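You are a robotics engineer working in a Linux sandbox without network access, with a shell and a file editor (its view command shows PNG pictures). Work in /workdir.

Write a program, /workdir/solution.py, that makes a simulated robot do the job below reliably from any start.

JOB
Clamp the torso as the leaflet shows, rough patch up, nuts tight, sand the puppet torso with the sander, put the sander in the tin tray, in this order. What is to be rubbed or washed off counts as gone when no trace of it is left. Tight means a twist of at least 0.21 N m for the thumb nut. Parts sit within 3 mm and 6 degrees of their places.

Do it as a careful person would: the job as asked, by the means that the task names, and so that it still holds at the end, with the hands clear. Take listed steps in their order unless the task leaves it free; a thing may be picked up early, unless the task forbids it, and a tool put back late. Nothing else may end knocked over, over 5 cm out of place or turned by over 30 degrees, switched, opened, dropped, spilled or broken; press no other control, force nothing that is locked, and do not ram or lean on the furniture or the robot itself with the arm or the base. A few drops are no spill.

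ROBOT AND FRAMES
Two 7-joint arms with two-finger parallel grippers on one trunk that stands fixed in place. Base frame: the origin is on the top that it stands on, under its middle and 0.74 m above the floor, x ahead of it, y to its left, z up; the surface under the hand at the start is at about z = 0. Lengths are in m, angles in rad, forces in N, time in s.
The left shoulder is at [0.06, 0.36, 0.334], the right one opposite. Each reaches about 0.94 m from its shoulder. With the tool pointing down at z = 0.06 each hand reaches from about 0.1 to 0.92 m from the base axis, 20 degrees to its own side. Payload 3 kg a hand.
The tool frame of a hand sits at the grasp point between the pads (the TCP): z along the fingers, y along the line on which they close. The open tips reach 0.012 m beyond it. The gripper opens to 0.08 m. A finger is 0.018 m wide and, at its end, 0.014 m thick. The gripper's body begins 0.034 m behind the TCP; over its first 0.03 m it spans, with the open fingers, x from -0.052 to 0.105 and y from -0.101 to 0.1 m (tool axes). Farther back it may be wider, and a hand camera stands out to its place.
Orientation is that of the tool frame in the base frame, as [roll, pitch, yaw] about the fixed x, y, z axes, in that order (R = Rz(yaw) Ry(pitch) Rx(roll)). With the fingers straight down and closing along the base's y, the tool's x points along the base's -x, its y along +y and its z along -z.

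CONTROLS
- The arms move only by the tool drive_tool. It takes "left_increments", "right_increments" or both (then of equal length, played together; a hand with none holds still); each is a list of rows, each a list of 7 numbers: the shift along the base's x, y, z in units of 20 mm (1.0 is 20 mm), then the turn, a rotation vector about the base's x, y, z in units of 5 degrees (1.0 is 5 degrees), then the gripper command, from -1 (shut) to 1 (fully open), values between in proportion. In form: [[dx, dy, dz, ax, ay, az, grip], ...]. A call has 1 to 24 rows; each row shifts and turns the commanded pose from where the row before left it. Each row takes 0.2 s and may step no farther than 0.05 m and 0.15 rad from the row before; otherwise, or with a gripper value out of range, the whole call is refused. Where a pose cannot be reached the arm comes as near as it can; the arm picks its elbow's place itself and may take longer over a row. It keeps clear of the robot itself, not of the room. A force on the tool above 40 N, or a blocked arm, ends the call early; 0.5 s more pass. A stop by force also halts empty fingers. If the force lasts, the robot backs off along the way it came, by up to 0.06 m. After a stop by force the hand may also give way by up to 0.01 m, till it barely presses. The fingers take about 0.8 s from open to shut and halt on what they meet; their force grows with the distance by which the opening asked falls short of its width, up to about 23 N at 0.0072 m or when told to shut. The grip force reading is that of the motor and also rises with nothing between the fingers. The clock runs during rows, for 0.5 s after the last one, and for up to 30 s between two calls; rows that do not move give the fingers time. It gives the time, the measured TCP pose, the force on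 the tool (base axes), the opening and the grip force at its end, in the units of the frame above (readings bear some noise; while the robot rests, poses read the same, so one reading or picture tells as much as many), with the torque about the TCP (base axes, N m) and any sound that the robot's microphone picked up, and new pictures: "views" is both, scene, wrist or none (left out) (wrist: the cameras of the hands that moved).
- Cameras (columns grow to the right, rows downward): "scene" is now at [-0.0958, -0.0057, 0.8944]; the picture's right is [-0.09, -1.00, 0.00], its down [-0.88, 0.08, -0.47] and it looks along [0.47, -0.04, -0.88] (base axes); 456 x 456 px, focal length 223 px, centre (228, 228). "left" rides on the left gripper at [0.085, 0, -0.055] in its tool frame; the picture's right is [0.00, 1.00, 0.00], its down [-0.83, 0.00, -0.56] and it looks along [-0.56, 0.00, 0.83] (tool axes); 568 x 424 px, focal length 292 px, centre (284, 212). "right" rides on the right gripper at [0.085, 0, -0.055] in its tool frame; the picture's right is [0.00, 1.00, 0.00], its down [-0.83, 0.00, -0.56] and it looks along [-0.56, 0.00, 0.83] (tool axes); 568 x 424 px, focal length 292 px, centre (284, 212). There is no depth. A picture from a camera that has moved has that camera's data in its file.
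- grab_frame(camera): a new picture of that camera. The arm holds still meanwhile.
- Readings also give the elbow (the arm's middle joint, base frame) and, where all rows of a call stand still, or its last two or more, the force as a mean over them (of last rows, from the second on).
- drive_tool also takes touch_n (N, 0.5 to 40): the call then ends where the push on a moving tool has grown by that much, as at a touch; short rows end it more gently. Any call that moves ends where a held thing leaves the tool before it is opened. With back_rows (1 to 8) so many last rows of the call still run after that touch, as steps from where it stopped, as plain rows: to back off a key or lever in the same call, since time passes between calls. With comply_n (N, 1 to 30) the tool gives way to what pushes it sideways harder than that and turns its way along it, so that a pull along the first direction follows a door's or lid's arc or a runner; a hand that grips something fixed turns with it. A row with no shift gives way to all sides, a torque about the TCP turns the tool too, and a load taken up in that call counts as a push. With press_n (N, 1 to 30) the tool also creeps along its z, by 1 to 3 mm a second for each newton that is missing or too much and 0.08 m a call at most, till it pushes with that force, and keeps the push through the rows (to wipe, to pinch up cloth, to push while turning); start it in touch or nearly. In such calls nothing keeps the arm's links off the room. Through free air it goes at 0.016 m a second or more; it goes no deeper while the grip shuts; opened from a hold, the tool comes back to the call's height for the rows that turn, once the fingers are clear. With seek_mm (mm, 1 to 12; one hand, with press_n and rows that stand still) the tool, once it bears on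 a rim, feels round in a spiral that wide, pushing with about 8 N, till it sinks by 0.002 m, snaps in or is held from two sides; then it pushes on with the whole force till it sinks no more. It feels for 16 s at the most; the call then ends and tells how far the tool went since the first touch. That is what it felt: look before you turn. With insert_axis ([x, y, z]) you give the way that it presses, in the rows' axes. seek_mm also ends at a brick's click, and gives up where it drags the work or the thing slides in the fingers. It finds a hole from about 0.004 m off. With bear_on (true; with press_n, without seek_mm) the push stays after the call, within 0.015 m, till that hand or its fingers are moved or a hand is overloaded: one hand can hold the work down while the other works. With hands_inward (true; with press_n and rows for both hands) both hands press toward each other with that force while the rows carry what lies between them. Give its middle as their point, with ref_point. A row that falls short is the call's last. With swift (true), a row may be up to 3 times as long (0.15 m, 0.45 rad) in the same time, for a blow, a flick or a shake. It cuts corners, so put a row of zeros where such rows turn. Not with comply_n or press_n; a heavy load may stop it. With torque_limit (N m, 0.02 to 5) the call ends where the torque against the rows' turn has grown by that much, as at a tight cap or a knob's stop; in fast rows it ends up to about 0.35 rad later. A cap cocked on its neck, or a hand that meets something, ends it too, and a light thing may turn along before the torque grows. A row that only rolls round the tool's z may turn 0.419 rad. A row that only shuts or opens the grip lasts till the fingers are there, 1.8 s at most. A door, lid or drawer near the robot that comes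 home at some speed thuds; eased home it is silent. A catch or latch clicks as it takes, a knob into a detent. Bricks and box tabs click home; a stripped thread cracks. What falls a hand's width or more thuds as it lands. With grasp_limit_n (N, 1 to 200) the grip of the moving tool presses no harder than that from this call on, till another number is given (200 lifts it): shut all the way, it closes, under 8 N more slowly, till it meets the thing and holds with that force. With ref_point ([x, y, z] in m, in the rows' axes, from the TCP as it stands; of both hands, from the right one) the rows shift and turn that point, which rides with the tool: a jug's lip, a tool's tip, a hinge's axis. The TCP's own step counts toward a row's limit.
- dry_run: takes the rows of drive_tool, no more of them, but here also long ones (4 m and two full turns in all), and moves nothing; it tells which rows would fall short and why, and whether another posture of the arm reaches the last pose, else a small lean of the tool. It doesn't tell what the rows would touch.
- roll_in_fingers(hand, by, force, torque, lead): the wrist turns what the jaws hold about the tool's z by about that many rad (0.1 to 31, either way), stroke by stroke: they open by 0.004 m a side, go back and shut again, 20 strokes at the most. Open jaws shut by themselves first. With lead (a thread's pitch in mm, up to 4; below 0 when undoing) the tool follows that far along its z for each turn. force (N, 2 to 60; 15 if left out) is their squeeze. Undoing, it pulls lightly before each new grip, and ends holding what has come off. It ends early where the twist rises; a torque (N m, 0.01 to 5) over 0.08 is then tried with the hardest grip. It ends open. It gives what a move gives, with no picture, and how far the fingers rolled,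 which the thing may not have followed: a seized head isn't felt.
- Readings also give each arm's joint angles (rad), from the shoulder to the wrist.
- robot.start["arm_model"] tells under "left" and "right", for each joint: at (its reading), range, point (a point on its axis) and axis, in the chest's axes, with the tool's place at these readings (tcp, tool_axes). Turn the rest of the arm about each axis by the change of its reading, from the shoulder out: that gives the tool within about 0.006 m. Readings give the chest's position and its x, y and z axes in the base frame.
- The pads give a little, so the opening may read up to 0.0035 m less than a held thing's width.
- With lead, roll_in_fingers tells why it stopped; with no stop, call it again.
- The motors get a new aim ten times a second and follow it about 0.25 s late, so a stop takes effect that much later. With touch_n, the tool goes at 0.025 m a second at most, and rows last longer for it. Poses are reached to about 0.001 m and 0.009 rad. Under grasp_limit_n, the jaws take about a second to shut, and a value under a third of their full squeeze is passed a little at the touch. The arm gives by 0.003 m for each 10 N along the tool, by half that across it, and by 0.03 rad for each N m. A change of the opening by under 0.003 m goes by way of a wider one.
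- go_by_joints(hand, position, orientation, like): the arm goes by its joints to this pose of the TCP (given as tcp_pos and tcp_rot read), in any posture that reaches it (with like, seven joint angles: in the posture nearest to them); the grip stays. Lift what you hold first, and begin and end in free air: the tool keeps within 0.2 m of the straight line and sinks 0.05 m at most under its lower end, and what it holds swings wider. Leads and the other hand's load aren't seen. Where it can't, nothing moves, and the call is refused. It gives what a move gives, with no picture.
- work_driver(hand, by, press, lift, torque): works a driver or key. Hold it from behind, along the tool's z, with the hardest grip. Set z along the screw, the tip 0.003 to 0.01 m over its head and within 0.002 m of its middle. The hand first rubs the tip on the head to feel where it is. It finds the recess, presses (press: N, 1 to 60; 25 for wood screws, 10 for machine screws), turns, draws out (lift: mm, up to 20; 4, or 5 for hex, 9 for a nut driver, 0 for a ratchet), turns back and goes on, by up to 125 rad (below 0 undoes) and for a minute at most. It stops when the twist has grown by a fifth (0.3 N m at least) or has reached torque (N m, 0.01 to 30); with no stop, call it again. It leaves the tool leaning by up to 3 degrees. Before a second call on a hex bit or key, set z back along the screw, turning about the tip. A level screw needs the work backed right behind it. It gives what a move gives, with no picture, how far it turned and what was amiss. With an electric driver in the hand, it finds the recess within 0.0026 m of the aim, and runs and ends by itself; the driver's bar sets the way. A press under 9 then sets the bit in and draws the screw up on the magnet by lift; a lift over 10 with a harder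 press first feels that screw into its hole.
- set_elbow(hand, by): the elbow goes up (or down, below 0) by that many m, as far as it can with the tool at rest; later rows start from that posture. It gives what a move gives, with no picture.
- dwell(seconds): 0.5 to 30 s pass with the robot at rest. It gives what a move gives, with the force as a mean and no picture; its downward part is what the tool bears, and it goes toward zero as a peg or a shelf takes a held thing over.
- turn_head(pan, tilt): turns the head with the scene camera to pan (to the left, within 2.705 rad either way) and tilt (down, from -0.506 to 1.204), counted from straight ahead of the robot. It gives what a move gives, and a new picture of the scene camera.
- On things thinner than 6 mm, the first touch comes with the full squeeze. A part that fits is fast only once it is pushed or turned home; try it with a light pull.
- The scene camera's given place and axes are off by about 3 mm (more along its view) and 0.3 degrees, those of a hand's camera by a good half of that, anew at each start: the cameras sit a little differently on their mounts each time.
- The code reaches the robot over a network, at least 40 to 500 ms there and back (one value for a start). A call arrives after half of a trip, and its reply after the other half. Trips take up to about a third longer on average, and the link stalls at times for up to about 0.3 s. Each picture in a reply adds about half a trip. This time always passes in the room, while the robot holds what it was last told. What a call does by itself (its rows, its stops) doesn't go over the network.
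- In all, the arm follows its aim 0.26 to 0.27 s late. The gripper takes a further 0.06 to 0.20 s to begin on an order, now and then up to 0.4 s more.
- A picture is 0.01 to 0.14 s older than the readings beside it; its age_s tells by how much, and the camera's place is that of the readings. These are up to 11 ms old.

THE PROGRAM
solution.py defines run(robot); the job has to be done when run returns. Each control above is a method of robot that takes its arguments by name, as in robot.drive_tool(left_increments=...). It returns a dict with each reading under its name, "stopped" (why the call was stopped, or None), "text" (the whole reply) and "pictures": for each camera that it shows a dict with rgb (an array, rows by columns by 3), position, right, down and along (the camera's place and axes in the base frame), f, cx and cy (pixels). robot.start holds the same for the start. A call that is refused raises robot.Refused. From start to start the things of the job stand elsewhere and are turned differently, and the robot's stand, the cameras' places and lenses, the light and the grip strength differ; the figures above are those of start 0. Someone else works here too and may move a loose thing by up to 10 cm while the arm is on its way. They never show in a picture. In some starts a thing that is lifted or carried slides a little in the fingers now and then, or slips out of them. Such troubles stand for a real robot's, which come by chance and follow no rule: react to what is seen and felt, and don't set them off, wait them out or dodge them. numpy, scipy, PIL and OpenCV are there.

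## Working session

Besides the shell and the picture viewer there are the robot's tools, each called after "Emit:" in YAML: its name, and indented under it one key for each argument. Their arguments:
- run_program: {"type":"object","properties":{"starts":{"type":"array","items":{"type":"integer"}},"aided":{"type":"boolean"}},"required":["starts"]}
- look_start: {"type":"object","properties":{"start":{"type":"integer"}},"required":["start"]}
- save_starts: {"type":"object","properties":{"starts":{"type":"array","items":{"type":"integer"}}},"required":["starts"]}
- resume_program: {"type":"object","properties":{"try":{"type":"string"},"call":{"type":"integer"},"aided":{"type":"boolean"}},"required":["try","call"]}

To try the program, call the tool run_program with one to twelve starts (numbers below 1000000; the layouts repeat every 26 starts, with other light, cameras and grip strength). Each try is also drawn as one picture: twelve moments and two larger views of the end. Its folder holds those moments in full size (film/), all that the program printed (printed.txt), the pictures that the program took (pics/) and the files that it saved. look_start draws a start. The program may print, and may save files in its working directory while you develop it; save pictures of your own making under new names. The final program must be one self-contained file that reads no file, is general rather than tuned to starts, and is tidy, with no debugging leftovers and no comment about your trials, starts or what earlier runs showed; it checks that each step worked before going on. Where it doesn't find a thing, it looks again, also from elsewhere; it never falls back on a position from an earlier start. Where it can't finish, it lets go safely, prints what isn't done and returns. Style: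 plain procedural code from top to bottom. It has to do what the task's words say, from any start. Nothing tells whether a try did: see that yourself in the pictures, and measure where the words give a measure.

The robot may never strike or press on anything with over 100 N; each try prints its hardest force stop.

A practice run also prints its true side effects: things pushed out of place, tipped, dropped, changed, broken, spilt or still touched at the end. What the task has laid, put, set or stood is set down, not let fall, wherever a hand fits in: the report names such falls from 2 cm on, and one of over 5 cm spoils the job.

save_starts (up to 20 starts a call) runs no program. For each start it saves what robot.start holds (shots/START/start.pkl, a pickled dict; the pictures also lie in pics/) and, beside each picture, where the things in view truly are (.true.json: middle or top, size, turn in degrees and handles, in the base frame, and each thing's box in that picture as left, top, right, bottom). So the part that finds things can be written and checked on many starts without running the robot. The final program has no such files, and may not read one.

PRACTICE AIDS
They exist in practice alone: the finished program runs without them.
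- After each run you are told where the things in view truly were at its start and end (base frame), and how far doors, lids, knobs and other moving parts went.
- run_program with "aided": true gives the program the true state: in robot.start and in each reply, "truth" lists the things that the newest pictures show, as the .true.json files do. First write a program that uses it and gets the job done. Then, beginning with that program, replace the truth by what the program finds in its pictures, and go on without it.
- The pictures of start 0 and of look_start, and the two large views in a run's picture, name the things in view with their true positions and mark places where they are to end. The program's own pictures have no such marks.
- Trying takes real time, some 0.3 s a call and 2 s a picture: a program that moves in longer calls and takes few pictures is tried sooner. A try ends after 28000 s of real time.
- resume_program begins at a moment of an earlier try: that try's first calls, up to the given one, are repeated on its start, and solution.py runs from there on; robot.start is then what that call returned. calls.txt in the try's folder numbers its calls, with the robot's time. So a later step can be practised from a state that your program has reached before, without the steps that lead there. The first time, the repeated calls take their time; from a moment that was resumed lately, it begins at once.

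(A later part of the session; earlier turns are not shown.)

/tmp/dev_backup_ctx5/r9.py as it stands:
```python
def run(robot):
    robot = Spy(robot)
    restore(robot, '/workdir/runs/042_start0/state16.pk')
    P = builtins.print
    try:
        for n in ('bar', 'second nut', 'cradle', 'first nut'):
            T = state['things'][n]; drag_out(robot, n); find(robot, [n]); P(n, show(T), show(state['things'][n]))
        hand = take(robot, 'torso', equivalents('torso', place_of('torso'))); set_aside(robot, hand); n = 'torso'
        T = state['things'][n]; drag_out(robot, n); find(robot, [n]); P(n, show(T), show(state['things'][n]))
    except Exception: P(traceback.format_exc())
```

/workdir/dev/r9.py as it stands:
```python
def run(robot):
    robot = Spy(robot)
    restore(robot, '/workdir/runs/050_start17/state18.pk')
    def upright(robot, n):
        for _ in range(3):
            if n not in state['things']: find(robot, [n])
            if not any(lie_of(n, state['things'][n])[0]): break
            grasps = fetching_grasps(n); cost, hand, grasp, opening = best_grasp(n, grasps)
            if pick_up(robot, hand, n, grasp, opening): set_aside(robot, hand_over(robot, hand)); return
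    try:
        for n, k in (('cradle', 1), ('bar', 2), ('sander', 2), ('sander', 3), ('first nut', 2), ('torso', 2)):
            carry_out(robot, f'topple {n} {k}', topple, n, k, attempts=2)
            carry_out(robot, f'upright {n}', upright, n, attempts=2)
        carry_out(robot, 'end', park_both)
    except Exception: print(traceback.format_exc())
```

```bash
cd /workdir && cat dev/p80_job.py; cat dev/log.py; cat summ.sh build.sh; ls runs/050_start17/*.pk | head -50
```

```text
# ---------------------------------------------------------------- the steps of the job

# Where the parts belong in the jig's frame.
PLACES = {'cradle': (-0.045, 0, 0.018), 'torso': (0.0042, 0, 0.052), 'bar': (-0.045, 0, 0.0525),
          'first nut': (-0.045, -0.042, 0.0785), 'second nut': (-0.045, 0.042, 0.0785)}
STUD_TOP = 0.092
STROKE = 2.7
TIGHT, MOST_TWIST = 0.25, 0.7
CHEST = (0.025, 0, 0.0234)


def place_of(name):
    return state['things']['jig'] @ pose(PLACES[name])


def refit_jig(view):
    jig, share = fit(SHAPES['jig'], state['things']['jig'], [view], FLAT, (4, 3, 2, 1.5), others_than('jig'))
    if share > SEEN:
        state['things']['jig'] = jig


def look_at_jig(robot):
    view = look_down_on(robot, apply(state['things']['jig'], (-0.01, 0, 0.05)), 0.25, state['calibrated'] or HANDS)
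    if view is None:
        raise Setback('no hand gets a view of the jig')
    return view


def line_up(robot, hand, goal, height):
    """Holds the part exactly that high over its goal on the jig, judging both from the same picture."""
    on_jig = inverse(state['things']['jig']) @ goal
    for number in range(7):
        view = look(robot, hand)
        if not measure_load(hand, view):
            raise Setback('the part is not seen in the fingers as it should be')
        refit_jig(view)
        wanted = raised(state['things']['jig'] @ on_jig, height)
        if is_near(load_pose(hand), wanted, 0.0004 + 0.00015 * number, 0.005 + 0.002 * number):
            return
        if is_near(load_pose(hand), wanted, 0.004, 0.1):
            bring_to(robot, hand, raised(wanted, 0.01))
        bring_to(robot, hand, wanted)
    raise Setback('the part could not be lined up with the jig')


def is_in_place(name, view):
    """Whether the view shows the part at its place on the jig."""
    refit_jig(view)
    is_nut = kind_of(name) == 'nut'
    freedom = (0.001, 0.001, 0.005, 0, 0, 0.3) if is_nut else (0.003, 0.003, 0.003, 0.05, 0.05, 0.05)
    starts = [state['things'][name] @ flat_pose(0, 0, 0, yaw) for yaw in ((0, 0.35, -0.35) if is_nut else (0,))]
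    T, share = max((fit(shape_of(name), start, [view], freedom, others=others_than(name)) for start in starts), key=lambda result: result[1])
    if share < 0.5 or is_other_way_round(name, view, T):
        forget(name)
        return False
    state['things'][name] = T
    return any(is_near(T, goal, 0.003, 0.6 if is_nut else 0.1) for goal in equivalents(name, place_of(name)))


def is_on_jig(robot, name):
    """Whether the part is at its place already; looks there only if that is about where it was last."""
    last = state['things'][name][:3, 3] if name in state['things'] else state['last places'].get(name)
    if last is None or np.linalg.norm((last - place_of(name)[:3, 3])[:2]) > 0.045:
        return False
    state['things'].setdefault(name, place_of(name))
    return is_in_place(name, look_at_jig(robot))


def put_on_jig(robot, name):
    """Lays the torso in the cradle, or slides the cradle or the bar down the studs."""
    if is_on_jig(robot, name):
        return
    hand = take(robot, name, working_grasps(name), equivalents(name, place_of(name)))
    goal = carry(robot, hand, equivalents(name, place_of(name)))
    height = 0.025 if name == 'torso' else STUD_TOP + 0.003 - PLACES[name][2]
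    for _ in range(4):
        line_up(robot, hand, goal, height)
        start = tool_pose(hand)[2, 3]
        seat = start - height if name == 'torso' else max(start - height, STUD_TOP - 0.034 + 0.0015)
        end = seat - (0 if name == 'cradle' else 0.003)
        while tool_pose(hand)[2, 3] > seat + 0.0015 and lower(robot, hand, tool_pose(hand)[2, 3] - end) > 0.001:
            pass
        if tool_pose(hand)[2, 3] < seat + 0.007:
            let_go(robot, hand, goal)
            if not is_in_place(name, look(robot, hand)):
                raise Setback(f'the {name} is not seen at its place')
            return
        rise(robot, hand, start + 0.003)
    raise Setback(f'the {name} does not go down to its place')


def nut_goals(name):
    return [raised(place_of(name), 0.01) @ flat_pose(0, 0, 0, yaw) for yaw in np.arange(12) * np.pi / 6]


def start_nut(robot, name):
    """Feels the nut onto its stud and starts it on the thread."""
    hand = take(robot, name, working_grasps(name), nut_goals(name))
    goal = carry(robot, hand, nut_goals(name))
    for _ in range(3):
        line_up(robot, hand, goal, STUD_TOP + 0.003 - goal[2, 3])
        drive(robot, hand, [STILL] * 4, press_n=5, seek_mm=3)
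        if load_pose(hand)[2, 3] < STUD_TOP - 0.0035:
            drive(robot, hand, [(np.zeros(3), -0.15 * UP)] * 8, press_n=3, torque_limit=0.15)
            let_go(robot, hand, load_pose(hand))
            return
        rise(robot, hand, tool_pose(hand)[2, 3] + 0.008)
    raise Setback(f'the {name} does not go onto its stud')


def stroke_routes(name):
    """The ways for a hand to come down round the nut on its stud and to turn it by one stroke."""
    tools = [tool_down(apply(place_of(name), (0, 0, 0.0165)), yaw) for yaw in np.arange(12) * np.pi / 6]
    return [[raised(T, 0.05), *(T @ pose(turn=(0, 0, angle)) for angle in np.linspace(0, STROKE, 4))] for T in tools]


def roll(robot, hand, angle, **options):
    """Turns the upright tool on the spot, clockwise as seen from above. Returns whether the twist stopped it."""
    count = int(abs(angle) / 0.3) + 1
    stopped = drive(robot, hand, [(np.zeros(3), -angle / count * UP)] * count, **options)
    if stopped and 'torque' not in stopped:
        raise Setback(f'the {hand} hand met something while it turned')
    return bool(stopped)


def tighten(robot, name, tight_strokes):
    """Turns the nut stroke by stroke till two strokes in a row have met more twist than the job asks for.

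    Two last strokes then draw it up till the fingers slip on it.
    """
    hand = by_ease(state['calibrated'] or HANDS, stroke_routes(name))[0]
    number = begin_route(robot, hand, stroke_routes(name))
    if number is None:
        raise Setback(f'the {hand} arm found no way to the {name}')
    set_grip(robot, hand, 0.048)
    refit_jig(look(robot, hand))
    start = stroke_routes(name)[number][1]
    go(robot, hand, raised(start, 0.025))
    if lower(robot, hand, 0.025) < 0.02:
        raise Setback(f'the fingers do not go round the {name}')
    go(robot, hand, start)
    for _ in range(30):
        set_grip(robot, hand, 0)
        if abs(finger_gap(hand) - 0.031) > 0.007:
            forget(name)
            del state['last places'][name]
            raise Setback(f'the {name} is not on its stud')
        stopped = roll(robot, hand, STROKE, torque_limit=TIGHT if tight_strokes < 2 else MOST_TWIST)
        tight_strokes = tight_strokes + 1 if stopped or tight_strokes >= 2 else 0
        set_grip(robot, hand, 0.048)
        if tight_strokes == 4:
            rise(robot, hand, SAFE_HEIGHT + 0.025)
            state['things'][name] = place_of(name)
            if not is_in_place(name, look(robot, hand)):
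                raise Setback(f'the {name} is not seen at its place')
            return
        roll(robot, hand, -turn_of(inverse(start) @ tool_pose(hand))[2])
    raise Setback(f'the {name} does not get tight')


def screw_on(robot, name, tight_strokes=0):
    if name not in state['things']:
        is_on_jig(robot, name)
    if name not in state['things'] or np.linalg.norm((state['things'][name] - place_of(name))[:2, 3]) > 0.005:
        start_nut(robot, name)
        tight_strokes = 0
    tighten(robot, name, tight_strokes)


def centre_torso(robot):
    """The torso has some play along its axis. Checks that it has not crept, or nudges it back with the shut fingertips."""
    for _ in range(4):
        view = look_at_jig(robot)
        refit_jig(view)
        hand, place = view['camera'], place_of('torso')
        T, share = fit(SHAPES['torso'], place, [view], (0.003, 0.001, 0.001, 0.02, 0.02, 0.02), others=others_than('torso'))
        if share < 0.5:
            raise Setback('the torso is not seen in the clamp')
        state['things']['torso'], crept = T, (inverse(place) @ T)[0, 3]
        if abs(crept) < 0.002:
            return
        routes = [[place @ tool_down((np.sign(crept) * x, 0, z), yaw) for x, z in ((0.102, 0.09), (0.102, 0.016), (0.091, 0.016))]
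                  for yaw in (np.pi / 2, -np.pi / 2)]
        number = begin_route(robot, hand, routes)
        if number is not None:
            set_grip(robot, hand, 0)
            if lower(robot, hand, 0.074) > 0.07:
                go(robot, hand, routes[number][2])
                go(robot, hand, routes[number][1])
            rise(robot, hand, SAFE_HEIGHT + 0.03)
    raise Setback('the torso does not sit at its place')


def sanding_goals():
    return [place_of('torso') @ flat_pose(*CHEST, yaw) for yaw in (np.pi / 2, -np.pi / 2)]


def tray_goals():
    return [state['things']['tray'] @ flat_pose(0, 0, 0.004, yaw) for yaw in np.arange(12) * np.pi / 6]


def sand(robot):
    """Strokes the chest lengthwise with light pressure till the patch is gone, and then some more."""
    hand = take(robot, 'sander', working_grasps('sander'), sanding_goals(), tray_goals())
    goal = carry(robot, hand, sanding_goals())
    measure_load(hand, look(robot, hand))
    stroke, clean_looks = 0.0075 * place_of('torso')[:3, 0], 0
    for _ in range(12):
        bring_to(robot, hand, raised(goal, 0.008))
        if not 0.002 < lower(robot, hand, 0.015, 2) < 0.014:
            raise Setback('the sander does not meet the chest where it should')
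        drive(robot, hand, [STILL] * 2, press_n=3)
        drive(robot, hand, [(way * stroke, np.zeros(3)) for way in (1, 1, -1, -1, -1, -1, 1, 1) * 3], press_n=3)
        rise(robot, hand, tool_pose(hand)[2, 3] + 0.09)
        go(robot, hand, state['aim'][hand] @ pose((-0.03, 0, 0)))
        view = look(robot, hand)
        measure_load(hand, view)
        clean_looks = 0 if rough_area(view, state['things']['torso']) > 2.5 else clean_looks + 1
        if clean_looks == 3:
            return
    raise Setback('the rough patch still shows')


def put_sander_away(robot):
    if 'tray' not in state['things']:
        find(robot, ['tray'])
    grasps = working_grasps('sander', leans=(0, -0.3, -0.6, 0.3))
    for hand, (name, in_hand) in list(state['held'].items()):
        if rate_goals(hand, name, [inverse(in_hand)], tray_goals())[0] > 8:
            set_aside(robot, hand, grasps, [tray_goals()])
    hand = next(iter(state['held'])) if state['held'] else take(robot, 'sander', grasps, tray_goals())
    for _ in range(4):
        goal = carry(robot, hand, tray_goals())
        view = look(robot, hand)
        measure_load(hand, view)
        if look_again('tray', view):
            break
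        if 'tray' not in state['things']:
            find(robot, ['tray'])
    else:
        raise Setback('the tray is not found under the sander')
    set_down(robot, hand, min(tray_goals(), key=lambda T: gap_between(T, goal)[1]))
    if not look_again('sander', look(robot, hand)):
        raise Setback('the sander is not seen in the tray')


def find_everything(robot):
    survey_room(robot)
    choose_resting_postures()
    find(robot, ['jig', 'cradle', 'bar', 'sander', 'tray', 'torso', 'rest', 'first nut', 'second nut'])


def park_both(robot):
    for hand in HANDS:
        park(robot, hand)


STEPS = [('find the things', find_everything),
         ('put the cradle on the studs', put_on_jig, 'cradle'),
         ('lay the torso in the cradle', put_on_jig, 'torso'),
         ('put the bar over the torso', put_on_jig, 'bar'),
         ('screw the first nut on', screw_on, 'first nut'),
         ('screw the second nut on', screw_on, 'second nut'),
         ('retighten the first nut', screw_on, 'first nut', 2),
         ('check the torso in the clamp', centre_torso),
         ('sand the rough patch', sand),
         ('put the sander in the tray', put_sander_away),
         ('check the torso again', centre_torso),
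         ('take the hands clear', park_both)]


def carry_out(robot, title, step, *arguments, attempts=10):
    """Does one step, trying again after a setback. Returns whether it is done."""
    for attempt in range(attempts):
        try:
            if attempt:
                clear_hands(robot)
            step(robot, *arguments)
            return True
        except (Setback, robot.Refused) as setback:
            print(f'Setback in "{title}": {setback}')
    return False


def run(robot):
    state.update({'arm_model': robot.start['arm_model'], 'reading': robot.start, 'edges': None, 'leaflet': None,
                  'things': {}, 'held': {}, 'last places': {}, 'disturbed': set(), 'failed grasps': [], 'calibrated': set(),
                  'working': 'left', 'opening': dict.fromkeys(HANDS, 0.08), 'resting': dict.fromkeys(HANDS, FOLDED),
                  'refused postures': {hand: [] for hand in HANDS},
                  'camera_error': dict.fromkeys((*HANDS, 'scene'), np.eye(4)), 'random': np.random.default_rng(0)})
    state['aim'] = {hand: tool_pose(hand) for hand in HANDS}
    for number, step in enumerate(STEPS):
        if not carry_out(robot, *step):
            if not carry_out(robot, 'set down what is held', clear_hands):
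                carry_out(robot, 'let go', let_go_on_the_spot, attempts=1)
            print('Not done: ' + '; '.join(title for title, *_ in STEPS[number:]))
            return
    print('The torso is clamped and sanded, and the sander is in the tray.')


# ---- development logging
import pickle, time, traceback, builtins
np.set_printoptions(precision=1, suppress=True, linewidth=200)
LOG = open('log.txt', 'w'); CALLS = [0]; NV = [0]; SETBACKS = []
def log(*a):
    builtins.print(f'[{CALLS[0]}]', *a, file=LOG, flush=True)
def print(*a):
    log('PRINT', *a); builtins.print(f'[{CALLS[0]}]', *a)
def show(T): return f'{T[:3,3]*1000} r{np.degrees(turn_of(T))}'
def truth_of(r):
    t = r.get('truth') or []
    return t['things'] if isinstance(t, dict) else t
class Spy:
    def __init__(self, robot): self.robot = robot; self.start = robot.start; self.Refused = robot.Refused
    def __getattr__(self, name):
        def call(**kw):
            try: r = getattr(self.robot, name)(**kw); CALLS[0] += 1
            except self.Refused as e:
                log('REFUSED', name, e); raise
            if name == 'grab_frame':
                NV[0] += 1; c = kw['camera']
                pickle.dump({'pic': r['pictures'][c], 'truth': r.get('truth'), 'r': {k: v for k, v in state['reading'].items() if k not in ('pictures', 'text', 'truth')},
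                             'hand': c, 'state': {k: state[k] for k in ('things', 'held', 'camera_error', 'edges', 'leaflet', 'disturbed')}}, open(f'v{NV[0]:03d}.pkl', 'wb'))
                state['truth'] = truth_of(r); log(f'v{NV[0]:03d}', c)
            else:
                h = kw.get('hand') or ('left' if 'left_increments' in kw else 'right' if 'right_increments' in kw else None)
                t = r['text'].split('\n'); i = [k for k, l in enumerate(t) if l.startswith('head pan')]
                extra = ' / '.join(l for l in t[i[0] + 1:] if 'mean force' not in l and 'stops so far' not in l)[:260].replace('the force on the tool changed by as much as was asked', 'TOUCH').split('; the commanded pose')[0] if i else ''
                opts = {k: v for k, v in kw.items() if k in ('touch_n', 'press_n', 'seek_mm', 'by', 'torque', 'torque_limit', 'comply_n')}
                if h and (name != 'go_by_joints' or extra.strip() or np.abs(np.array(r[h + '_joint angles']) - kw['like']).max() > 0.35 or r[h + '_tcp_pos'][2] < 0.125): log(' ', name[:5], h[0], opts or '', np.array(r[h + '_tcp_pos']) * 1000, 'F', np.array(r[h + '_force']), 'gap', round(r[h + '_finger_gap'] * 1000, 1), *(['tq', r[h + '_ft_torque'][2], 'grip', r[h + '_gripper_force'], [t['yaw'] for t in truth_of(r) if t['name'] == 'thumb nut' and t['centre'][2] > 0.05]] if 'torque_limit' in kw else []), extra, f"UNLIKE {np.array(r[h + '_joint angles'])} {np.array(kw['like'])}" if 'like' in kw and np.abs(np.array(r[h + '_joint angles']) - kw['like']).max() > 0.35 else '')
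                elif extra.strip(): log(' ', name, extra)
            return r
        return call
def wrap(name, describe):
    f = globals()[name]
    def g(*a, **k):
        r = f(*a, **k); log(name, describe(r, *a, **k)); return r
    globals()[name] = g
TRUE = {'cradle': 'waist cradle', 'bar': 'clamp bar', 'torso': 'puppet torso', 'nut': 'thumb nut', 'sander': 'sander', 'tray': 'tin tray', 'rest': 'torso rest'}
def versus(name, T):
    L = [t for t in state.get('truth') or [] if t['name'] == TRUE.get(kind_of(name))]
    if T is None or not L: return ''
    c = apply(T, (shape_of(name)['vertices'].min(0) + shape_of(name)['vertices'].max(0)) / 2)
    t = min(L, key=lambda t: np.linalg.norm(t['centre'] - c))
    return f"err {(c - t['centre']) * 1000} yaw {np.degrees(yaw_of(T)):.0f}/{t['yaw']} tilt {np.degrees(np.arccos(np.clip(T[2, 2], -1, 1))):.0f}/{t['tilt']}"
_sl = search_lie
def search_lie(name, view, like, lie, freedom, hints):
    r = _sl(name, view, like, lie, freedom, hints)
    if name in state['disturbed'] and r[0] > 0.4: log('   lie', lie[2, :3], round(float(r[0]), 2), 'T' * (freedom == TILTED))
    return r
_search = search
def search(name, view, expected=None):
    r = _search(name, view, expected)
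    if r[0] > 0.4 or expected is not None: log('search', name, round(float(r[0]), 2), '' if r[1] is None else show(r[1]), versus(name, r[1]) if expected is not None else '')
    return r
_fit = fit; SH = [0]
def fit(*a, **k):
    r = _fit(*a, **k); SH[0] = round(float(r[1]), 2); SH.append(SH[0]); return r
_ml = measure_load
def measure_load(hand, view):
    name, H = state['held'][hand]; del SH[1:]; ok = _ml(hand, view); H2 = state['held'][hand][1]
    log('load', name, ok, len(SH) - 1, max(SH[1:], default=0), 'moved', show(H2 @ inverse(H)), versus(name, load_pose(hand))); return ok
wrap('best_grasp', lambda r, name, g, *a: f'{name} n={len(g[0])} cost {r[0]:.1f} {r[1]}')
wrap('calibrate', lambda r, robot, hand: f"{hand} {SH[0]} jig {show(state['things']['jig'])} cam {show(state['camera_error'][hand])}")
_ps = rough_area
def rough_area(v, T):
    r = _ps(v, T)
    if T[2, 3] > 0.045: log('rough_area', r, [(t['centre'], t['yaw']) for t in state.get('truth') or [] if t['name'] == 'puppet torso'])
    return r
wrap('refit_jig', lambda r, v: f"{SH[0]} {show(state['things']['jig'])}")
_cp = is_in_place
def is_in_place(name, view):
    del SH[1:]; r = _cp(name, view)
    if name in state['things']: log('check', name, r, SH[1], max(SH[2:]), show(inverse(state['things']['jig']) @ state['things'][name]), versus(name, state['things'][name]))
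    return r
_ct = centre_torso
def centre_torso(robot):
    _ct(robot); log('centred', SH[0], show(inverse(state['things']['jig']) @ state['things']['torso']), versus('torso', state['things']['torso']))
_co = carry_out
def carry_out(robot, title, step, *a, **k):
    log('=====', title, 't', state['reading']['time_s'], 'cpu', round(time.process_time()))
    pickle.dump({k: v for k, v in state.items() if k != 'reading'}, open(f'state{CALLS[0]}.pk', 'wb'))
    return _co(robot, title, step, *a, **k)
_run = run
def run(robot):
    try: _run(Spy(robot))
    except Exception: print(traceback.format_exc())
def restore(robot, f):
    state['disturbed'] = set(); state['refused postures'] = {h: [] for h in HANDS}; state.update(pickle.load(open(f, 'rb'))); state['reading'] = robot.start; state['aim'] = {h: tool_pose(h) for h in HANDS}

STEPS = [(t, globals()[f.__name__], *a) for t, f, *a in STEPS]
#!/bin/bash
# summ.sh NNN : setbacks and key lines of a batch
for d in runs/$1_start*; do echo "== $d $(tail -1 $d/calls.txt | cut -d' ' -f1-3) refused $(grep -c REFUSED $d/log.txt) grip $(grep -o 'grip [0-9.]*' $d/log.txt | head -1)"; grep "PRINT\|thud\|crack\|passed its limit" $d/log.txt | grep -v "clamped and sanded" | cut -c1-${2:-170} | head -${3:-12}; done
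#!/bin/bash
cd /workdir; if [ "$1" = final ]; then cat dev/p[0-9]*.py > solution.py; else cat dev/p[0-9]*.py dev/log.py "$@" > solution.py; fi; python3 -m py_compile solution.py && wc -l solution.py
runs/050_start17/state0.pk
runs/050_start17/state101.pk
runs/050_start17/state135.pk
runs/050_start17/state258.pk
runs/050_start17/state29.pk
runs/050_start17/state367.pk
runs/050_start17/state399.pk
runs/050_start17/state425.pk
runs/050_start17/state429.pk
runs/050_start17/state483.pk
runs/050_start17/state493.pk
runs/050_start17/state497.pk
runs/050_start17/state70.pk
```

```bash
cd /workdir && cp -r dev /tmp/dev_backup_ctx6 && sed -i 's/state18.pk/state29.pk/' dev/r9.py && ./build.sh dev/topple.py dev/r9.py && sed -n 26,32p runs/050_start17/calls.txt | cut -c1-150
```

```text
1849 solution.py
26 58.6 s go_by_joints
27 60.3 s go_by_joints
28 61.6 s dwell
29 61.8 s grab_frame
30 66.2 s go_by_joints
31 68.4 s go_by_joints
32 69.6 s dwell
```

Emit:
resume_program:
  try: "050_start17"
  call: 29
  aided: true

```text
start 17: the program ran to its end; ended at 1196 s after 590 calls; force stops 0; side effects: jig torso is still touched; picture: runs/054_start17/film.png
truly, at the start (base frame, m): waist cradle middle [0.129, -0.006, 0.017], turned 105.0 degrees; puppet torso middle [0.219, 0.233, 0.024], turned 89.0 degrees; clamp bar middle [0.365, -0.292, 0.013], turned 157.0 degrees; thumb nut middle [0.541, -0.306, 0.009], turned -107.0 degrees; thumb nut middle [0.282, -0.259, 0.009], turned -33.0 degrees; sander middle [0.461, -0.242, 0.016], turned 86.0 degrees; jig tray top [0.512, -0.412, 0.004], turned 100.0 degrees; leaflet middle [0.533, 0.047, 0.133], turned -52.0 degrees; tin tray middle [0.512, -0.412, 0.009], turned 100.0 degrees; torso rest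 middle [0.173, 0.187, 0.014], turned -63.0 degrees
truly, at the end (base frame, m): waist cradle middle [0.355, -0.221, 0.017], turned -71.0 degrees; puppet torso middle [0.338, -0.552, 0.697], turned -33.0 degrees; clamp bar middle [0.475, -0.179, 0.013], turned -101.0 degrees; thumb nut middle [0.541, -0.306, 0.009], turned -107.0 degrees; thumb nut middle [0.282, -0.259, 0.009], turned -33.0 degrees; sander middle [0.41, -0.048, 0.035], turned 30.0 degrees; jig tray top [0.512, -0.412, 0.004], turned 100.0 degrees
[106] Setback in "topple cradle 1": the place to set it down is not free
[141] Setback in "topple cradle 1": the left arm found no way to the cradle
[186] Setback in "upright cradle": not found: cradle
[215] Setback in "upright cradle": the left arm found no way to the cradle
[498] Setback in "topple first nut 2": the hand met something on its way down to the first nut
[511] Setback in "topple first nut 2": the hand met something on its way down to the first nut
[580] Setback in "upright torso": there is no room for the other hand on the torso
[585] Setback in "upright torso": the place to set it down is not free
```

```bash
cd /workdir; grep -v "go_by\|drive" runs/054_start17/log.txt | cut -c1-190 | head -150
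```

```text
[0] ===== topple cradle 1 t 59.2 cpu 1
[0] handing_costs 0.0
[0] handing_costs 0.0
[18] v001 left
[21] v002 left
[27] v003 left
[27] calibrate left 0.79 jig [284.9 -91.1   0. ] r[  0.    0.  -54.4] cam [-0.8  0.3 -2.2] r[-0.2  0.1  0. ]
[37] v004 right
[40] v005 right
[43] v006 right
[43] calibrate right 0.84 jig [286.3 -92.5   0. ] r[  0.    0.  -54.3] cam [-0.8 -1.3 -0.5] r[-0.3 -0.  -0. ]
[43] best_grasp cradle n=2 cost 7.8 right
[43] best_grasp cradle n=2500 cost 1.4 right
[48] v007 right
[48] search cradle 0.91 [129.7  -7.2   0. ] r[  0.    0.  -74.9] err [ 0.7 -1.2  0. ] yaw -75/105.0 tilt 0/0
[51] v008 right
[57] v009 right
[57] load cradle True 2 0.98 moved [ 0.1  0.9 -0.5] r[-0.  -0.   0.3] err [-0.1 -1.   0.3] yaw 99/99.0 tilt 2/2
[57] best_grasp cradle n=2 cost 1.1 right
[57] best_grasp cradle n=2 cost 0.5 right
[57] best_grasp cradle n=2 cost 0.7 right
[57] best_grasp cradle n=2 cost 0.5 right
[57] best_grasp cradle n=2 cost 1.0 right
[57] best_grasp cradle n=2 cost 0.8 right
[57] best_grasp cradle n=2 cost 1.1 right
[57] best_grasp cradle n=2 cost 0.4 right
[62] v010 right
[62] load cradle True 2 0.95 moved [ 0.4 -1.5  0.2] r[-0.5  0.1 -0.1] err [ 0.8 -0.2 -0.3] yaw 5/5.0 tilt 0/0
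[66] best_grasp cradle n=2 cost 0.5 right
[70] v011 right
[70] search cradle 1.0 [ 398.9 -449.6    0. ] r[0.  0.  4.4] err [ 0.9 -0.6  0. ] yaw 4/4.0 tilt 0/0
[73] v012 right
[79] v013 right
[79] load cradle True 2 1.0 moved [-0.4 -0.7 -0.1] r[-0.1  0.1 -0.5] err [1.1 0.1 0.1] yaw 5/5.0 tilt 0/0
[84] v014 right
[84] load cradle True 2 1.0 moved [-1.6  0.3 -1. ] r[ 0.1 -0.   0.6] err [ 1.2 -0.6 -0.7] yaw 77/76.0 tilt 98/98
[96] best_grasp cradle n=4 cost inf left
[96] best_grasp cradle n=4 cost inf left
[96] best_grasp cradle n=4 cost inf left
[96] best_grasp cradle n=4 cost inf left
[96] best_grasp cradle n=4 cost inf left
[96] best_grasp cradle n=4 cost inf left
[96] best_grasp cradle n=4 cost inf left
[96] best_grasp cradle n=4 cost inf left
[104] v015 left
[104] load cradle True 2 1.0 moved [ 3.1 -0.2 -0.6] r[-0.1 -0.1  0.2] err [-2.   1.2  0.3] yaw 56/56.0 tilt 180/180
[106] PRINT Setback in "topple cradle 1": the place to set it down is not free
[107] best_grasp cradle n=4 cost inf left
[107] best_grasp cradle n=4 cost inf left
[107] best_grasp cradle n=4 cost inf left
[107] best_grasp cradle n=4 cost inf left
[107] best_grasp cradle n=4 cost inf left
[107] best_grasp cradle n=4 cost inf left
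[107] best_grasp cradle n=4 cost inf left
[107] best_grasp cradle n=4 cost inf left
[110] v016 left
[110] load cradle True 51 1.0 moved [ 1.5  0.9 -0.4] r[-0.2  5.9 -0.1] err [-3.2 -1.1  0.9] yaw 121/121.0 tilt 174/174
[114] handing_costs 0.0
[114] handing_costs 0.0
[114] handing_costs 0.0
[114] best_grasp cradle n=2500 cost 0.7 right
[127] v017 right
[127] search cradle 1.0 [229.4  75.1  34.1] r[ 88.3 156.8  -0. ] 
[130] v018 right
[136] v019 right
[136] load cradle True 2 1.0 moved [ 0.2  1.  -0.7] r[-0.6 -0.2 -0.4] err [ 0.8 -1.1 -0.2] yaw 119/119.0 tilt 179/179
[136] handing_costs 0.0
[141] v020 right
[141] load cradle True 51 1.0 moved [-1.5 -2.  -0.5] r[-0.   0.3  0.3] err [ 1.5 -0.3 -0.2] yaw -3/-3.0 tilt 97/97
[141] PRINT Setback in "topple cradle 1": the left arm found no way to the cradle
[141] ===== upright cradle t 316.5 cpu 39
[146] v021 right
[150] v022 right
[155] v023 right
[160] v024 right
[165] v025 right
[168] v026 right
[174] v027 right
[174] search cradle 0.54 [ 702.2 -396.3    0. ] r[  0.    0.  -60.8] 
[179] v028 right
[186] v029 right
[186] PRINT Setback in "upright cradle": not found: cradle
[186] best_grasp cradle n=4 cost inf left
[186] best_grasp cradle n=4 cost inf left
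[186] best_grasp cradle n=4 cost inf left
[186] best_grasp cradle n=4 cost inf left
[186] best_grasp cradle n=4 cost inf left
[186] best_grasp cradle n=4 cost inf left
[186] best_grasp cradle n=4 cost inf left
[186] best_grasp cradle n=4 cost inf left
[192] v030 right
[192] load cradle True 51 1.0 moved [1.2 1.8 0.9] r[ 0.7 -0.3  0. ] err [ 0.3 -0.7 -0.7] yaw 117/117.0 tilt 179/180
[196] handing_costs 0.0
[196] best_grasp cradle n=2500 cost 0.5 right
[200] v031 right
[200] search cradle 1.0 [216.8  63.9  34.1] r[ 94.  153.5  -0. ] err [ 0.8 -1.1  0. ] yaw 117/117.0 tilt 180/180
[203] v032 right
[209] v033 right
[209] load cradle True 2 1.0 moved [0.5 0.4 0. ] r[0.5 0.  0.4] err [ 0.7 -0.4 -0.5] yaw 117/117.0 tilt 179/180
[209] handing_costs 0.0
[215] v034 right
[215] load cradle True 2 1.0 moved [-1.3 -1.3 -0.1] r[-0.9  0.3 -0.4] err [1.5 0.1 0.8] yaw 6/6.0 tilt 91/91
[215] PRINT Setback in "upright cradle": the left arm found no way to the cradle
[215] ===== topple bar 2 t 444.0 cpu 57
[215] handing_costs 0.0
[215] handing_costs 0.0
[215] best_grasp bar n=2 cost 3.6 left
[226] v035 left
[226] search bar 0.89 [ 364.6 -291.6    0. ] r[  0.    0.  -23.1] err [-0.4  0.4  0. ] yaw -23/157.0 tilt 0/0
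[229] v036 left
[235] v037 left
[235] load bar True 2 1.0 moved [-1.5 -1.2  1.2] r[ 0.  -0.1 -0.1] err [-1.9 -0.5 -1. ] yaw -23/157.0 tilt 0/0
[239] v038 left
[239] load bar True 2 1.0 moved [-0.2  0.  -0.6] r[ 0.2 -0.   0.1] err [-1.   0.4 -1.2] yaw -58/122.0 tilt 25/25
[249] best_grasp bar n=4 cost inf left
[249] best_grasp bar n=4 cost inf left
[249] best_grasp bar n=4 cost inf left
[249] best_grasp bar n=4 cost inf left
[249] best_grasp bar n=4 cost inf left
[249] best_grasp bar n=4 cost inf left
[249] best_grasp bar n=4 cost inf left
[249] best_grasp bar n=4 cost inf left
[257] v039 right
[257] load bar True 2 1.0 moved [-0.9 -0.3 -1.1] r[-0.3  0.1 -0.1] err [ 0.3 -0.6  0.4] yaw 31/-129.0 tilt 90/90
[261] ===== upright bar t 527.1 cpu 65
[265] v040 right
[265]    lie [0. 0. 1.] 0.78 
[265]    lie [-0.  0. -1.] 0.83 
[265]    lie [1. 0. 0.] 0.98 
[265] search bar 0.98 [ 341.2 -433.4   13. ] r[ 23.9 -87.7  23.9] 
[265] handing_costs 0.0
[265] best_grasp bar n=2500 cost 1.3 right
[270] v041 right
[270]    lie [0. 0. 1.] 0.67 
[270]    lie [-0.  0. -1.] 0.67 
[270]    lie [1. 0. 0.] 0.89 
[270] search bar 0.89 [ 341.2 -433.7   13. ] r[ 24.2 -87.6  24.2] err [ 1.  -1.4  0. ] yaw 31/30.0 tilt 90/90
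[273] v042 right
[273]    lie [0. 0. 1.] 0.66 
[273]    lie [-0.  0. -1.] 0.67 
[273]    lie [1. 0. 0.] 0.91 
[273] search bar 0.91 [ 341.3 -433.3   13. ] r[ 24.1 -87.6  24.1] err [ 1.1 -1.   0. ] yaw 31/30.0 tilt 90/90
[279] v043 right
[279] load bar True 2 1.0 moved [-0.1  0.2 -1.3] r[ 0.3  0.1 -0.2] err [ 0.5  0.  -0.3] yaw 36/-132.0 tilt 89/89
[279] handing_costs 0.0
[283] v044 right
[283] load bar True 2 1.0 moved [-0.9 -1.  -0.6] r[ 0.   0.2 -0. ] err [ 1.3 -0.5 -0.2] yaw -57/123.0 tilt 43/43
[294] best_grasp bar n=4 cost 1.4 right
[294] best_grasp bar n=4 cost 0.4 right
[294] best_grasp bar n=4 cost 2.0 right
```

View /workdir/runs/054_start17/film.png

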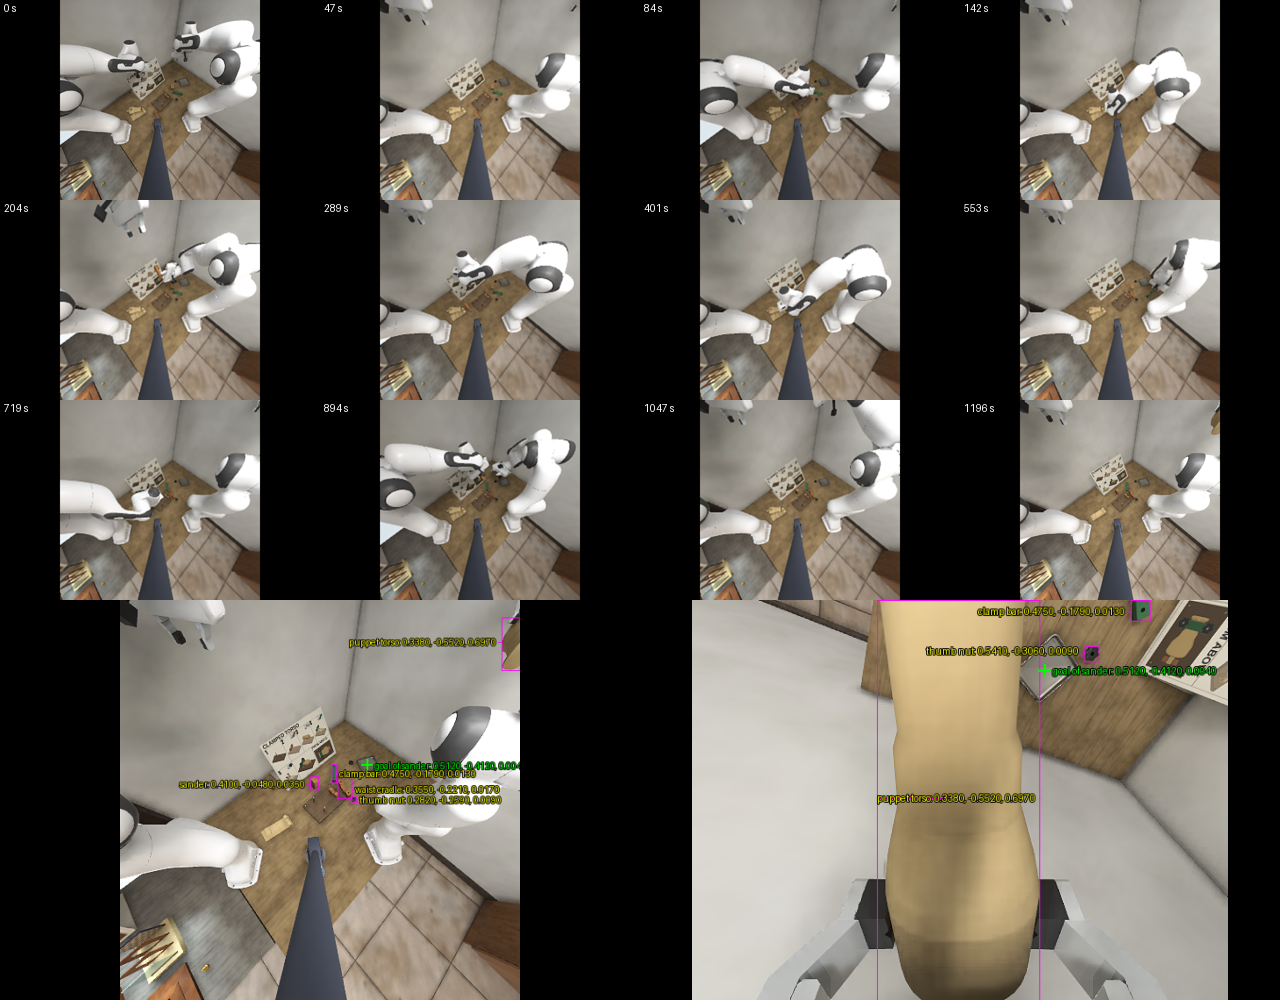

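```bash
cd /workdir && grep -v "go_by\|drive\|n=4 cost\|n=2 cost\|handing_costs 0.0" runs/054_start17/log.txt | cut -c1-170 | awk -F'[][]' '$2>294' | head -150; sed -n '/^\[10[3-7]\]/p' runs/054_start17/log.txt | grep -v best_gr| cut -c1-200
```

```text
[302] v045 left
[302] load bar True 2 1.0 moved [-0.5  0.6 -0.7] r[0.3 0.5 0.1] err [-0.   0.7 -0.9] yaw 79/-101.0 tilt 1/0
[306] ===== topple sander 2 t 621.1 cpu 84
[306] handing_costs 4.2
[306] handing_costs 4.7
[318] v046 right
[318] search sander 1.0 [ 461.4 -243.1    0. ] r[ 0.   0.  85.9] err [ 0.4 -1.1 -0.3] yaw 86/86.0 tilt 0/0
[321] v047 right
[327] v048 right
[327] load sander True 2 0.98 moved [ 1.2  0.7 -0.8] r[-0.  -0.2 -0.3] err [ 1.1 -0.3  0.5] yaw 86/86.0 tilt 0/0
[334] v049 right
[334] load sander True 2 1.0 moved [-0.3 -0.3 -1.2] r[-0.  -0.4  0.3] err [ 0.6 -1.3 -0.1] yaw 155/155.0 tilt 84/84
[353] v050 left
[353] load sander True 2 0.95 moved [ 0.9 -0.9 -1.1] r[-0.4 -0.5  0.4] err [-0.1  0.8  0.2] yaw 81/110.0 tilt 91/90
[357] ===== upright sander t 717.6 cpu 92
[361] v051 left
[361]    lie [0. 0. 1.] 0.52 
[361]    lie [-0.  0. -1.] 0.67 
[361]    lie [1. 0. 0.] 0.78 
[361]    lie [0. 1. 0.] 0.48 
[361] search sander 0.78 [208.3  46.2  20.6] r[-43.7 -82.1 -43.7] 
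[361] handing_costs 4.4
[361] best_grasp sander n=2500 cost 5.5 right
[372] v052 right
[372]    lie [0. 0. 1.] 0.6 
[372]    lie [-0.  0. -1.] 0.42 
[372]    lie [1. 0. 0.] 0.66 
[372]    lie [0. 1. 0.] 0.42 
[372]    lie [0. 0. 1.] 0.61 T
[372]    lie [-0.  0. -1.] 0.63 T
[372]    lie [1. 0. 0.] 0.89 T
[372]    lie [0. 1. 0.] 0.61 T
[372] search sander 0.89 [210.3  44.6  15.6] r[-47.5 -82.1 -41.6] err [ 1.8 -0.2 -5.9] yaw 66/123.0 tilt 92/91
[375] v053 right
[375]    lie [0. 0. 1.] 0.45 
[375]    lie [-0.  0. -1.] 0.47 
[375]    lie [1. 0. 0.] 0.71 
[375]    lie [0. 1. 0.] 0.44 
[375]    lie [0. 0. 1.] 0.72 T
[375]    lie [-0.  0. -1.] 0.66 T
[375]    lie [1. 0. 0.] 0.82 T
[375]    lie [0. 1. 0.] 0.62 T
[375] search sander 0.82 [211.8  46.9  15.6] r[-42.6 -79.5 -45.2] err [ 3.1  2.1 -4.6] yaw -63/123.0 tilt 87/91
[381] v054 right
[381] load sander True 51 0.98 moved [ 1.1 -0.2 -2.2] r[-1.3 -0.2 -0.7] err [ 0.3 -0.3 -1.9] yaw 146/122.0 tilt 91/91
[381] handing_costs 5.3
[385] v055 right
[385] load sander True 51 1.0 moved [ 0.7 -0.8 -2.8] r[ 0.4  1.  -0.2] err [-0.3 -1.8  0.1] yaw -82/-83.0 tilt 47/48
[402] v056 left
[402] load sander True 2 1.0 moved [ 1.   1.  -0.9] r[ 0.6 -1.1 -0.1] err [-1.7  0.5  0.2] yaw -68/-68.0 tilt 1/1
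[406] ===== topple sander 3 t 822.5 cpu 116
[406] handing_costs 2.0
[406] handing_costs 2.1
[418] v057 right
[418]    lie [0. 0. 1.] 0.96 
[418]    lie [-0.  0. -1.] 0.51 
[418]    lie [0. 1. 0.] 0.43 
[418] search sander 0.96 [346.4  35.2   0. ] r[  0.    0.  -67.4] err [ 0.4 -0.8 -0.3] yaw -67/-68.0 tilt 0/0
[421] v058 right
[421]    lie [0. 0. 1.] 0.85 
[421] search sander 0.85 [347.9  35.9   0. ] r[  0.    0.  -67.7] err [ 1.9 -0.1 -0.3] yaw -68/-68.0 tilt 0/0
[427] v059 right
[427] load sander True 2 1.0 moved [ 0.1 -1.2 -0.1] r[ 0.1 -0.5 -0.2] err [ 1.  -0.9 -0.4] yaw -67/-67.0 tilt 1/0
[434] v060 right
[434] load sander True 2 1.0 moved [ 0.2  0.5 -1.1] r[-0.1 -0.1  0.5] err [ 0.8 -0.8 -0.2] yaw 23/23.0 tilt 72/71
[449] v061 left
[449] load sander True 51 1.0 moved [-4.6 -0.4  1.6] r[-1.1  4.9 -0.9] err [ 1.9  1.9 -2.2] yaw 31/30.0 tilt 91/90
[453] ===== upright sander t 915.4 cpu 128
[457] v062 left
[457]    lie [-0.  0. -1.] 0.5 
[457]    lie [1. 0. 0.] 0.75 
[457]    lie [0. 1. 0.] 0.67 
[457]    lie [0. 0. 1.] 0.49 T
[457]    lie [-0.  0. -1.] 0.49 T
[457]    lie [1. 0. 0.] 0.73 T
[457]    lie [0. 1. 0.] 0.77 T
[457] search sander 0.77 [402.  -35.4  35.2] r[91.4 23.4 23.4] 
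[457] handing_costs 2.0
[457] best_grasp sander n=2500 cost 2.7 right
[466] v063 right
[466]    lie [0. 0. 1.] 0.54 
[466]    lie [-0.  0. -1.] 0.42 
[466]    lie [1. 0. 0.] 0.62 
[466]    lie [0. 1. 0.] 0.73 
[466]    lie [0. 0. 1.] 0.83 T
[466]    lie [-0.  0. -1.] 0.56 T
[466]    lie [1. 0. 0.] 0.79 T
[466]    lie [0. 1. 0.] 0.92 T
[466] search sander 0.92 [408.1 -32.5  24.5] r[87.9 26.8 18.7] err [  5.7   1.7 -10.9] yaw 29/30.0 tilt 91/91
[466] handing_costs 2.0
[466] best_grasp sander n=2500 cost 2.8 right
[470] v064 right
[470]    lie [0. 0. 1.] 0.48 
[470]    lie [-0.  0. -1.] 0.48 
[470]    lie [1. 0. 0.] 0.55 
[470]    lie [0. 1. 0.] 0.94 
[470] search sander 0.94 [407.4 -34.3  24.6] r[87.8 27.6 19.5] err [  5.2   0.  -10.8] yaw 30/30.0 tilt 91/91
[473] v065 right
[478] v066 right
[478]    lie [0. 0. 1.] 0.41 
[478]    lie [-0.  0. -1.] 0.51 
[478]    lie [1. 0. 0.] 0.76 
[478]    lie [0. 1. 0.] 0.61 
[478] search sander 0.76 [415.9 -31.2  20.6] r[ 91.3 -51.9  91.3] 
[478] handing_costs 3.9
[478] best_grasp sander n=2500 cost 6.0 right
[483] v067 right
[483]    lie [0. 0. 1.] 0.61 
[483]    lie [-0.  0. -1.] 0.42 
[483]    lie [1. 0. 0.] 0.6 
[483]    lie [0. 1. 0.] 0.9 
[483] search sander 0.9 [402.9 -36.1  34.5] r[88.  22.3 22.3] err [ 0.3 -1.9 -0.5] yaw 28/30.0 tilt 90/91
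[483] ===== topple first nut 2 t 984.0 cpu 160
[483] handing_costs 5.4
[483] handing_costs 5.4
[483] best_grasp first nut n=6 cost 1.7 left
[494] v068 left
[494] search first nut 1.0 [ 280.9 -257.8    0. ] r[ 0.   0.  -2.3] err [-1.1  1.2 -0.5] yaw -2/-33.0 tilt 0/0
[497] v069 left
[498] PRINT Setback in "topple first nut 2": the hand met something on its way down to the first nut
[499] handing_costs 5.4
[499] handing_costs 5.4
[499] best_grasp first nut n=6 cost 2.8 left
[507] v070 left
[507] search first nut 0.98 [ 281.5 -259.2    0. ] r[ 0.   0.  57.9] err [-0.5 -0.2 -0.5] yaw 58/-33.0 tilt 0/0
[510] v071 left
[511] PRINT Setback in "topple first nut 2": the hand met something on its way down to the first nut
[511] ===== upright first nut t 1034.0 cpu 166
[511] ===== topple torso 2 t 1034.0 cpu 166
[511] handing_costs 3.6
[511] handing_costs 5.1
[511] best_grasp torso n=1 cost 2.7 right
[521] v072 right
[521] search torso 0.56 [219.9 231.7  24.4] r[-0.8  1.6 89. ] err [ 0.9 -1.3  0.4] yaw 89/89.0 tilt 2/1
[524] v073 right
[530] v074 right
[530] load torso True 51 0.95 moved [-1.1 -0.7  0.6] r[-0.  -0.3  0.2] err [ 1.1 -1.3 -0.1] yaw 89/89.0 tilt 1/1
[536] v075 right
[536] load torso True 2 0.98 moved [-1.3 -0.4 -0.5] r[-0.2 -0.3 -0.1] err [ 0.4 -1.3 -0.6] yaw 22/21.0 tilt 75/75
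[553] v076 left
[553] load torso True 2 1.0 moved [ 0.7 -1.4 -0.6] r[0.8 0.4 1.7] err [-0.3  1.7  0.6] yaw -142/-142.0 tilt 89/90
[557] ===== upright torso t 1126.6 cpu 178
[560] v077 left
[560]    lie [0. 1. 0.] 0.96 T
[560] search torso 0.96 [196.2  58.3  38.7] r[  33.5 -102.7 -102.8] 
[560] handing_costs 3.9
[560] best_grasp torso n=2500 cost 6.6 right
[571] v078 right
[571] rough_area 3.0 [([0.197, 0.057, 0.038], -140.0)]
[571]    lie [0. 1. 0.] 0.96 T
[104] v015 left
[104] load cradle True 2 1.0 moved [ 3.1 -0.2 -0.6] r[-0.1 -0.1  0.2] err [-2.   1.2  0.3] yaw 56/56.0 tilt 180/180
[105]   go_by l  [237.8  71.4  46.6] F [-0.4 -2.1  3.7] gap 25.8  UNLIKE [ 0.9  0.2  0.1  2.9 -0.1  0.1  0.5] [ 0.5 -0.3  0.6  2.9  0.3  0.5  0.2]
[106]   drive l {'touch_n': 3} [238.8  71.2  43. ] F [ 0.6  0.9 -0.1] gap 25.8 stopped in row 3 (left hand): TOUCH 
[106] PRINT Setback in "topple cradle 1": the place to set it down is not free
[107]   drive l  [238.   70.8 146.8] F [ 0.  -0.1 -0.3] gap 25.8  
```

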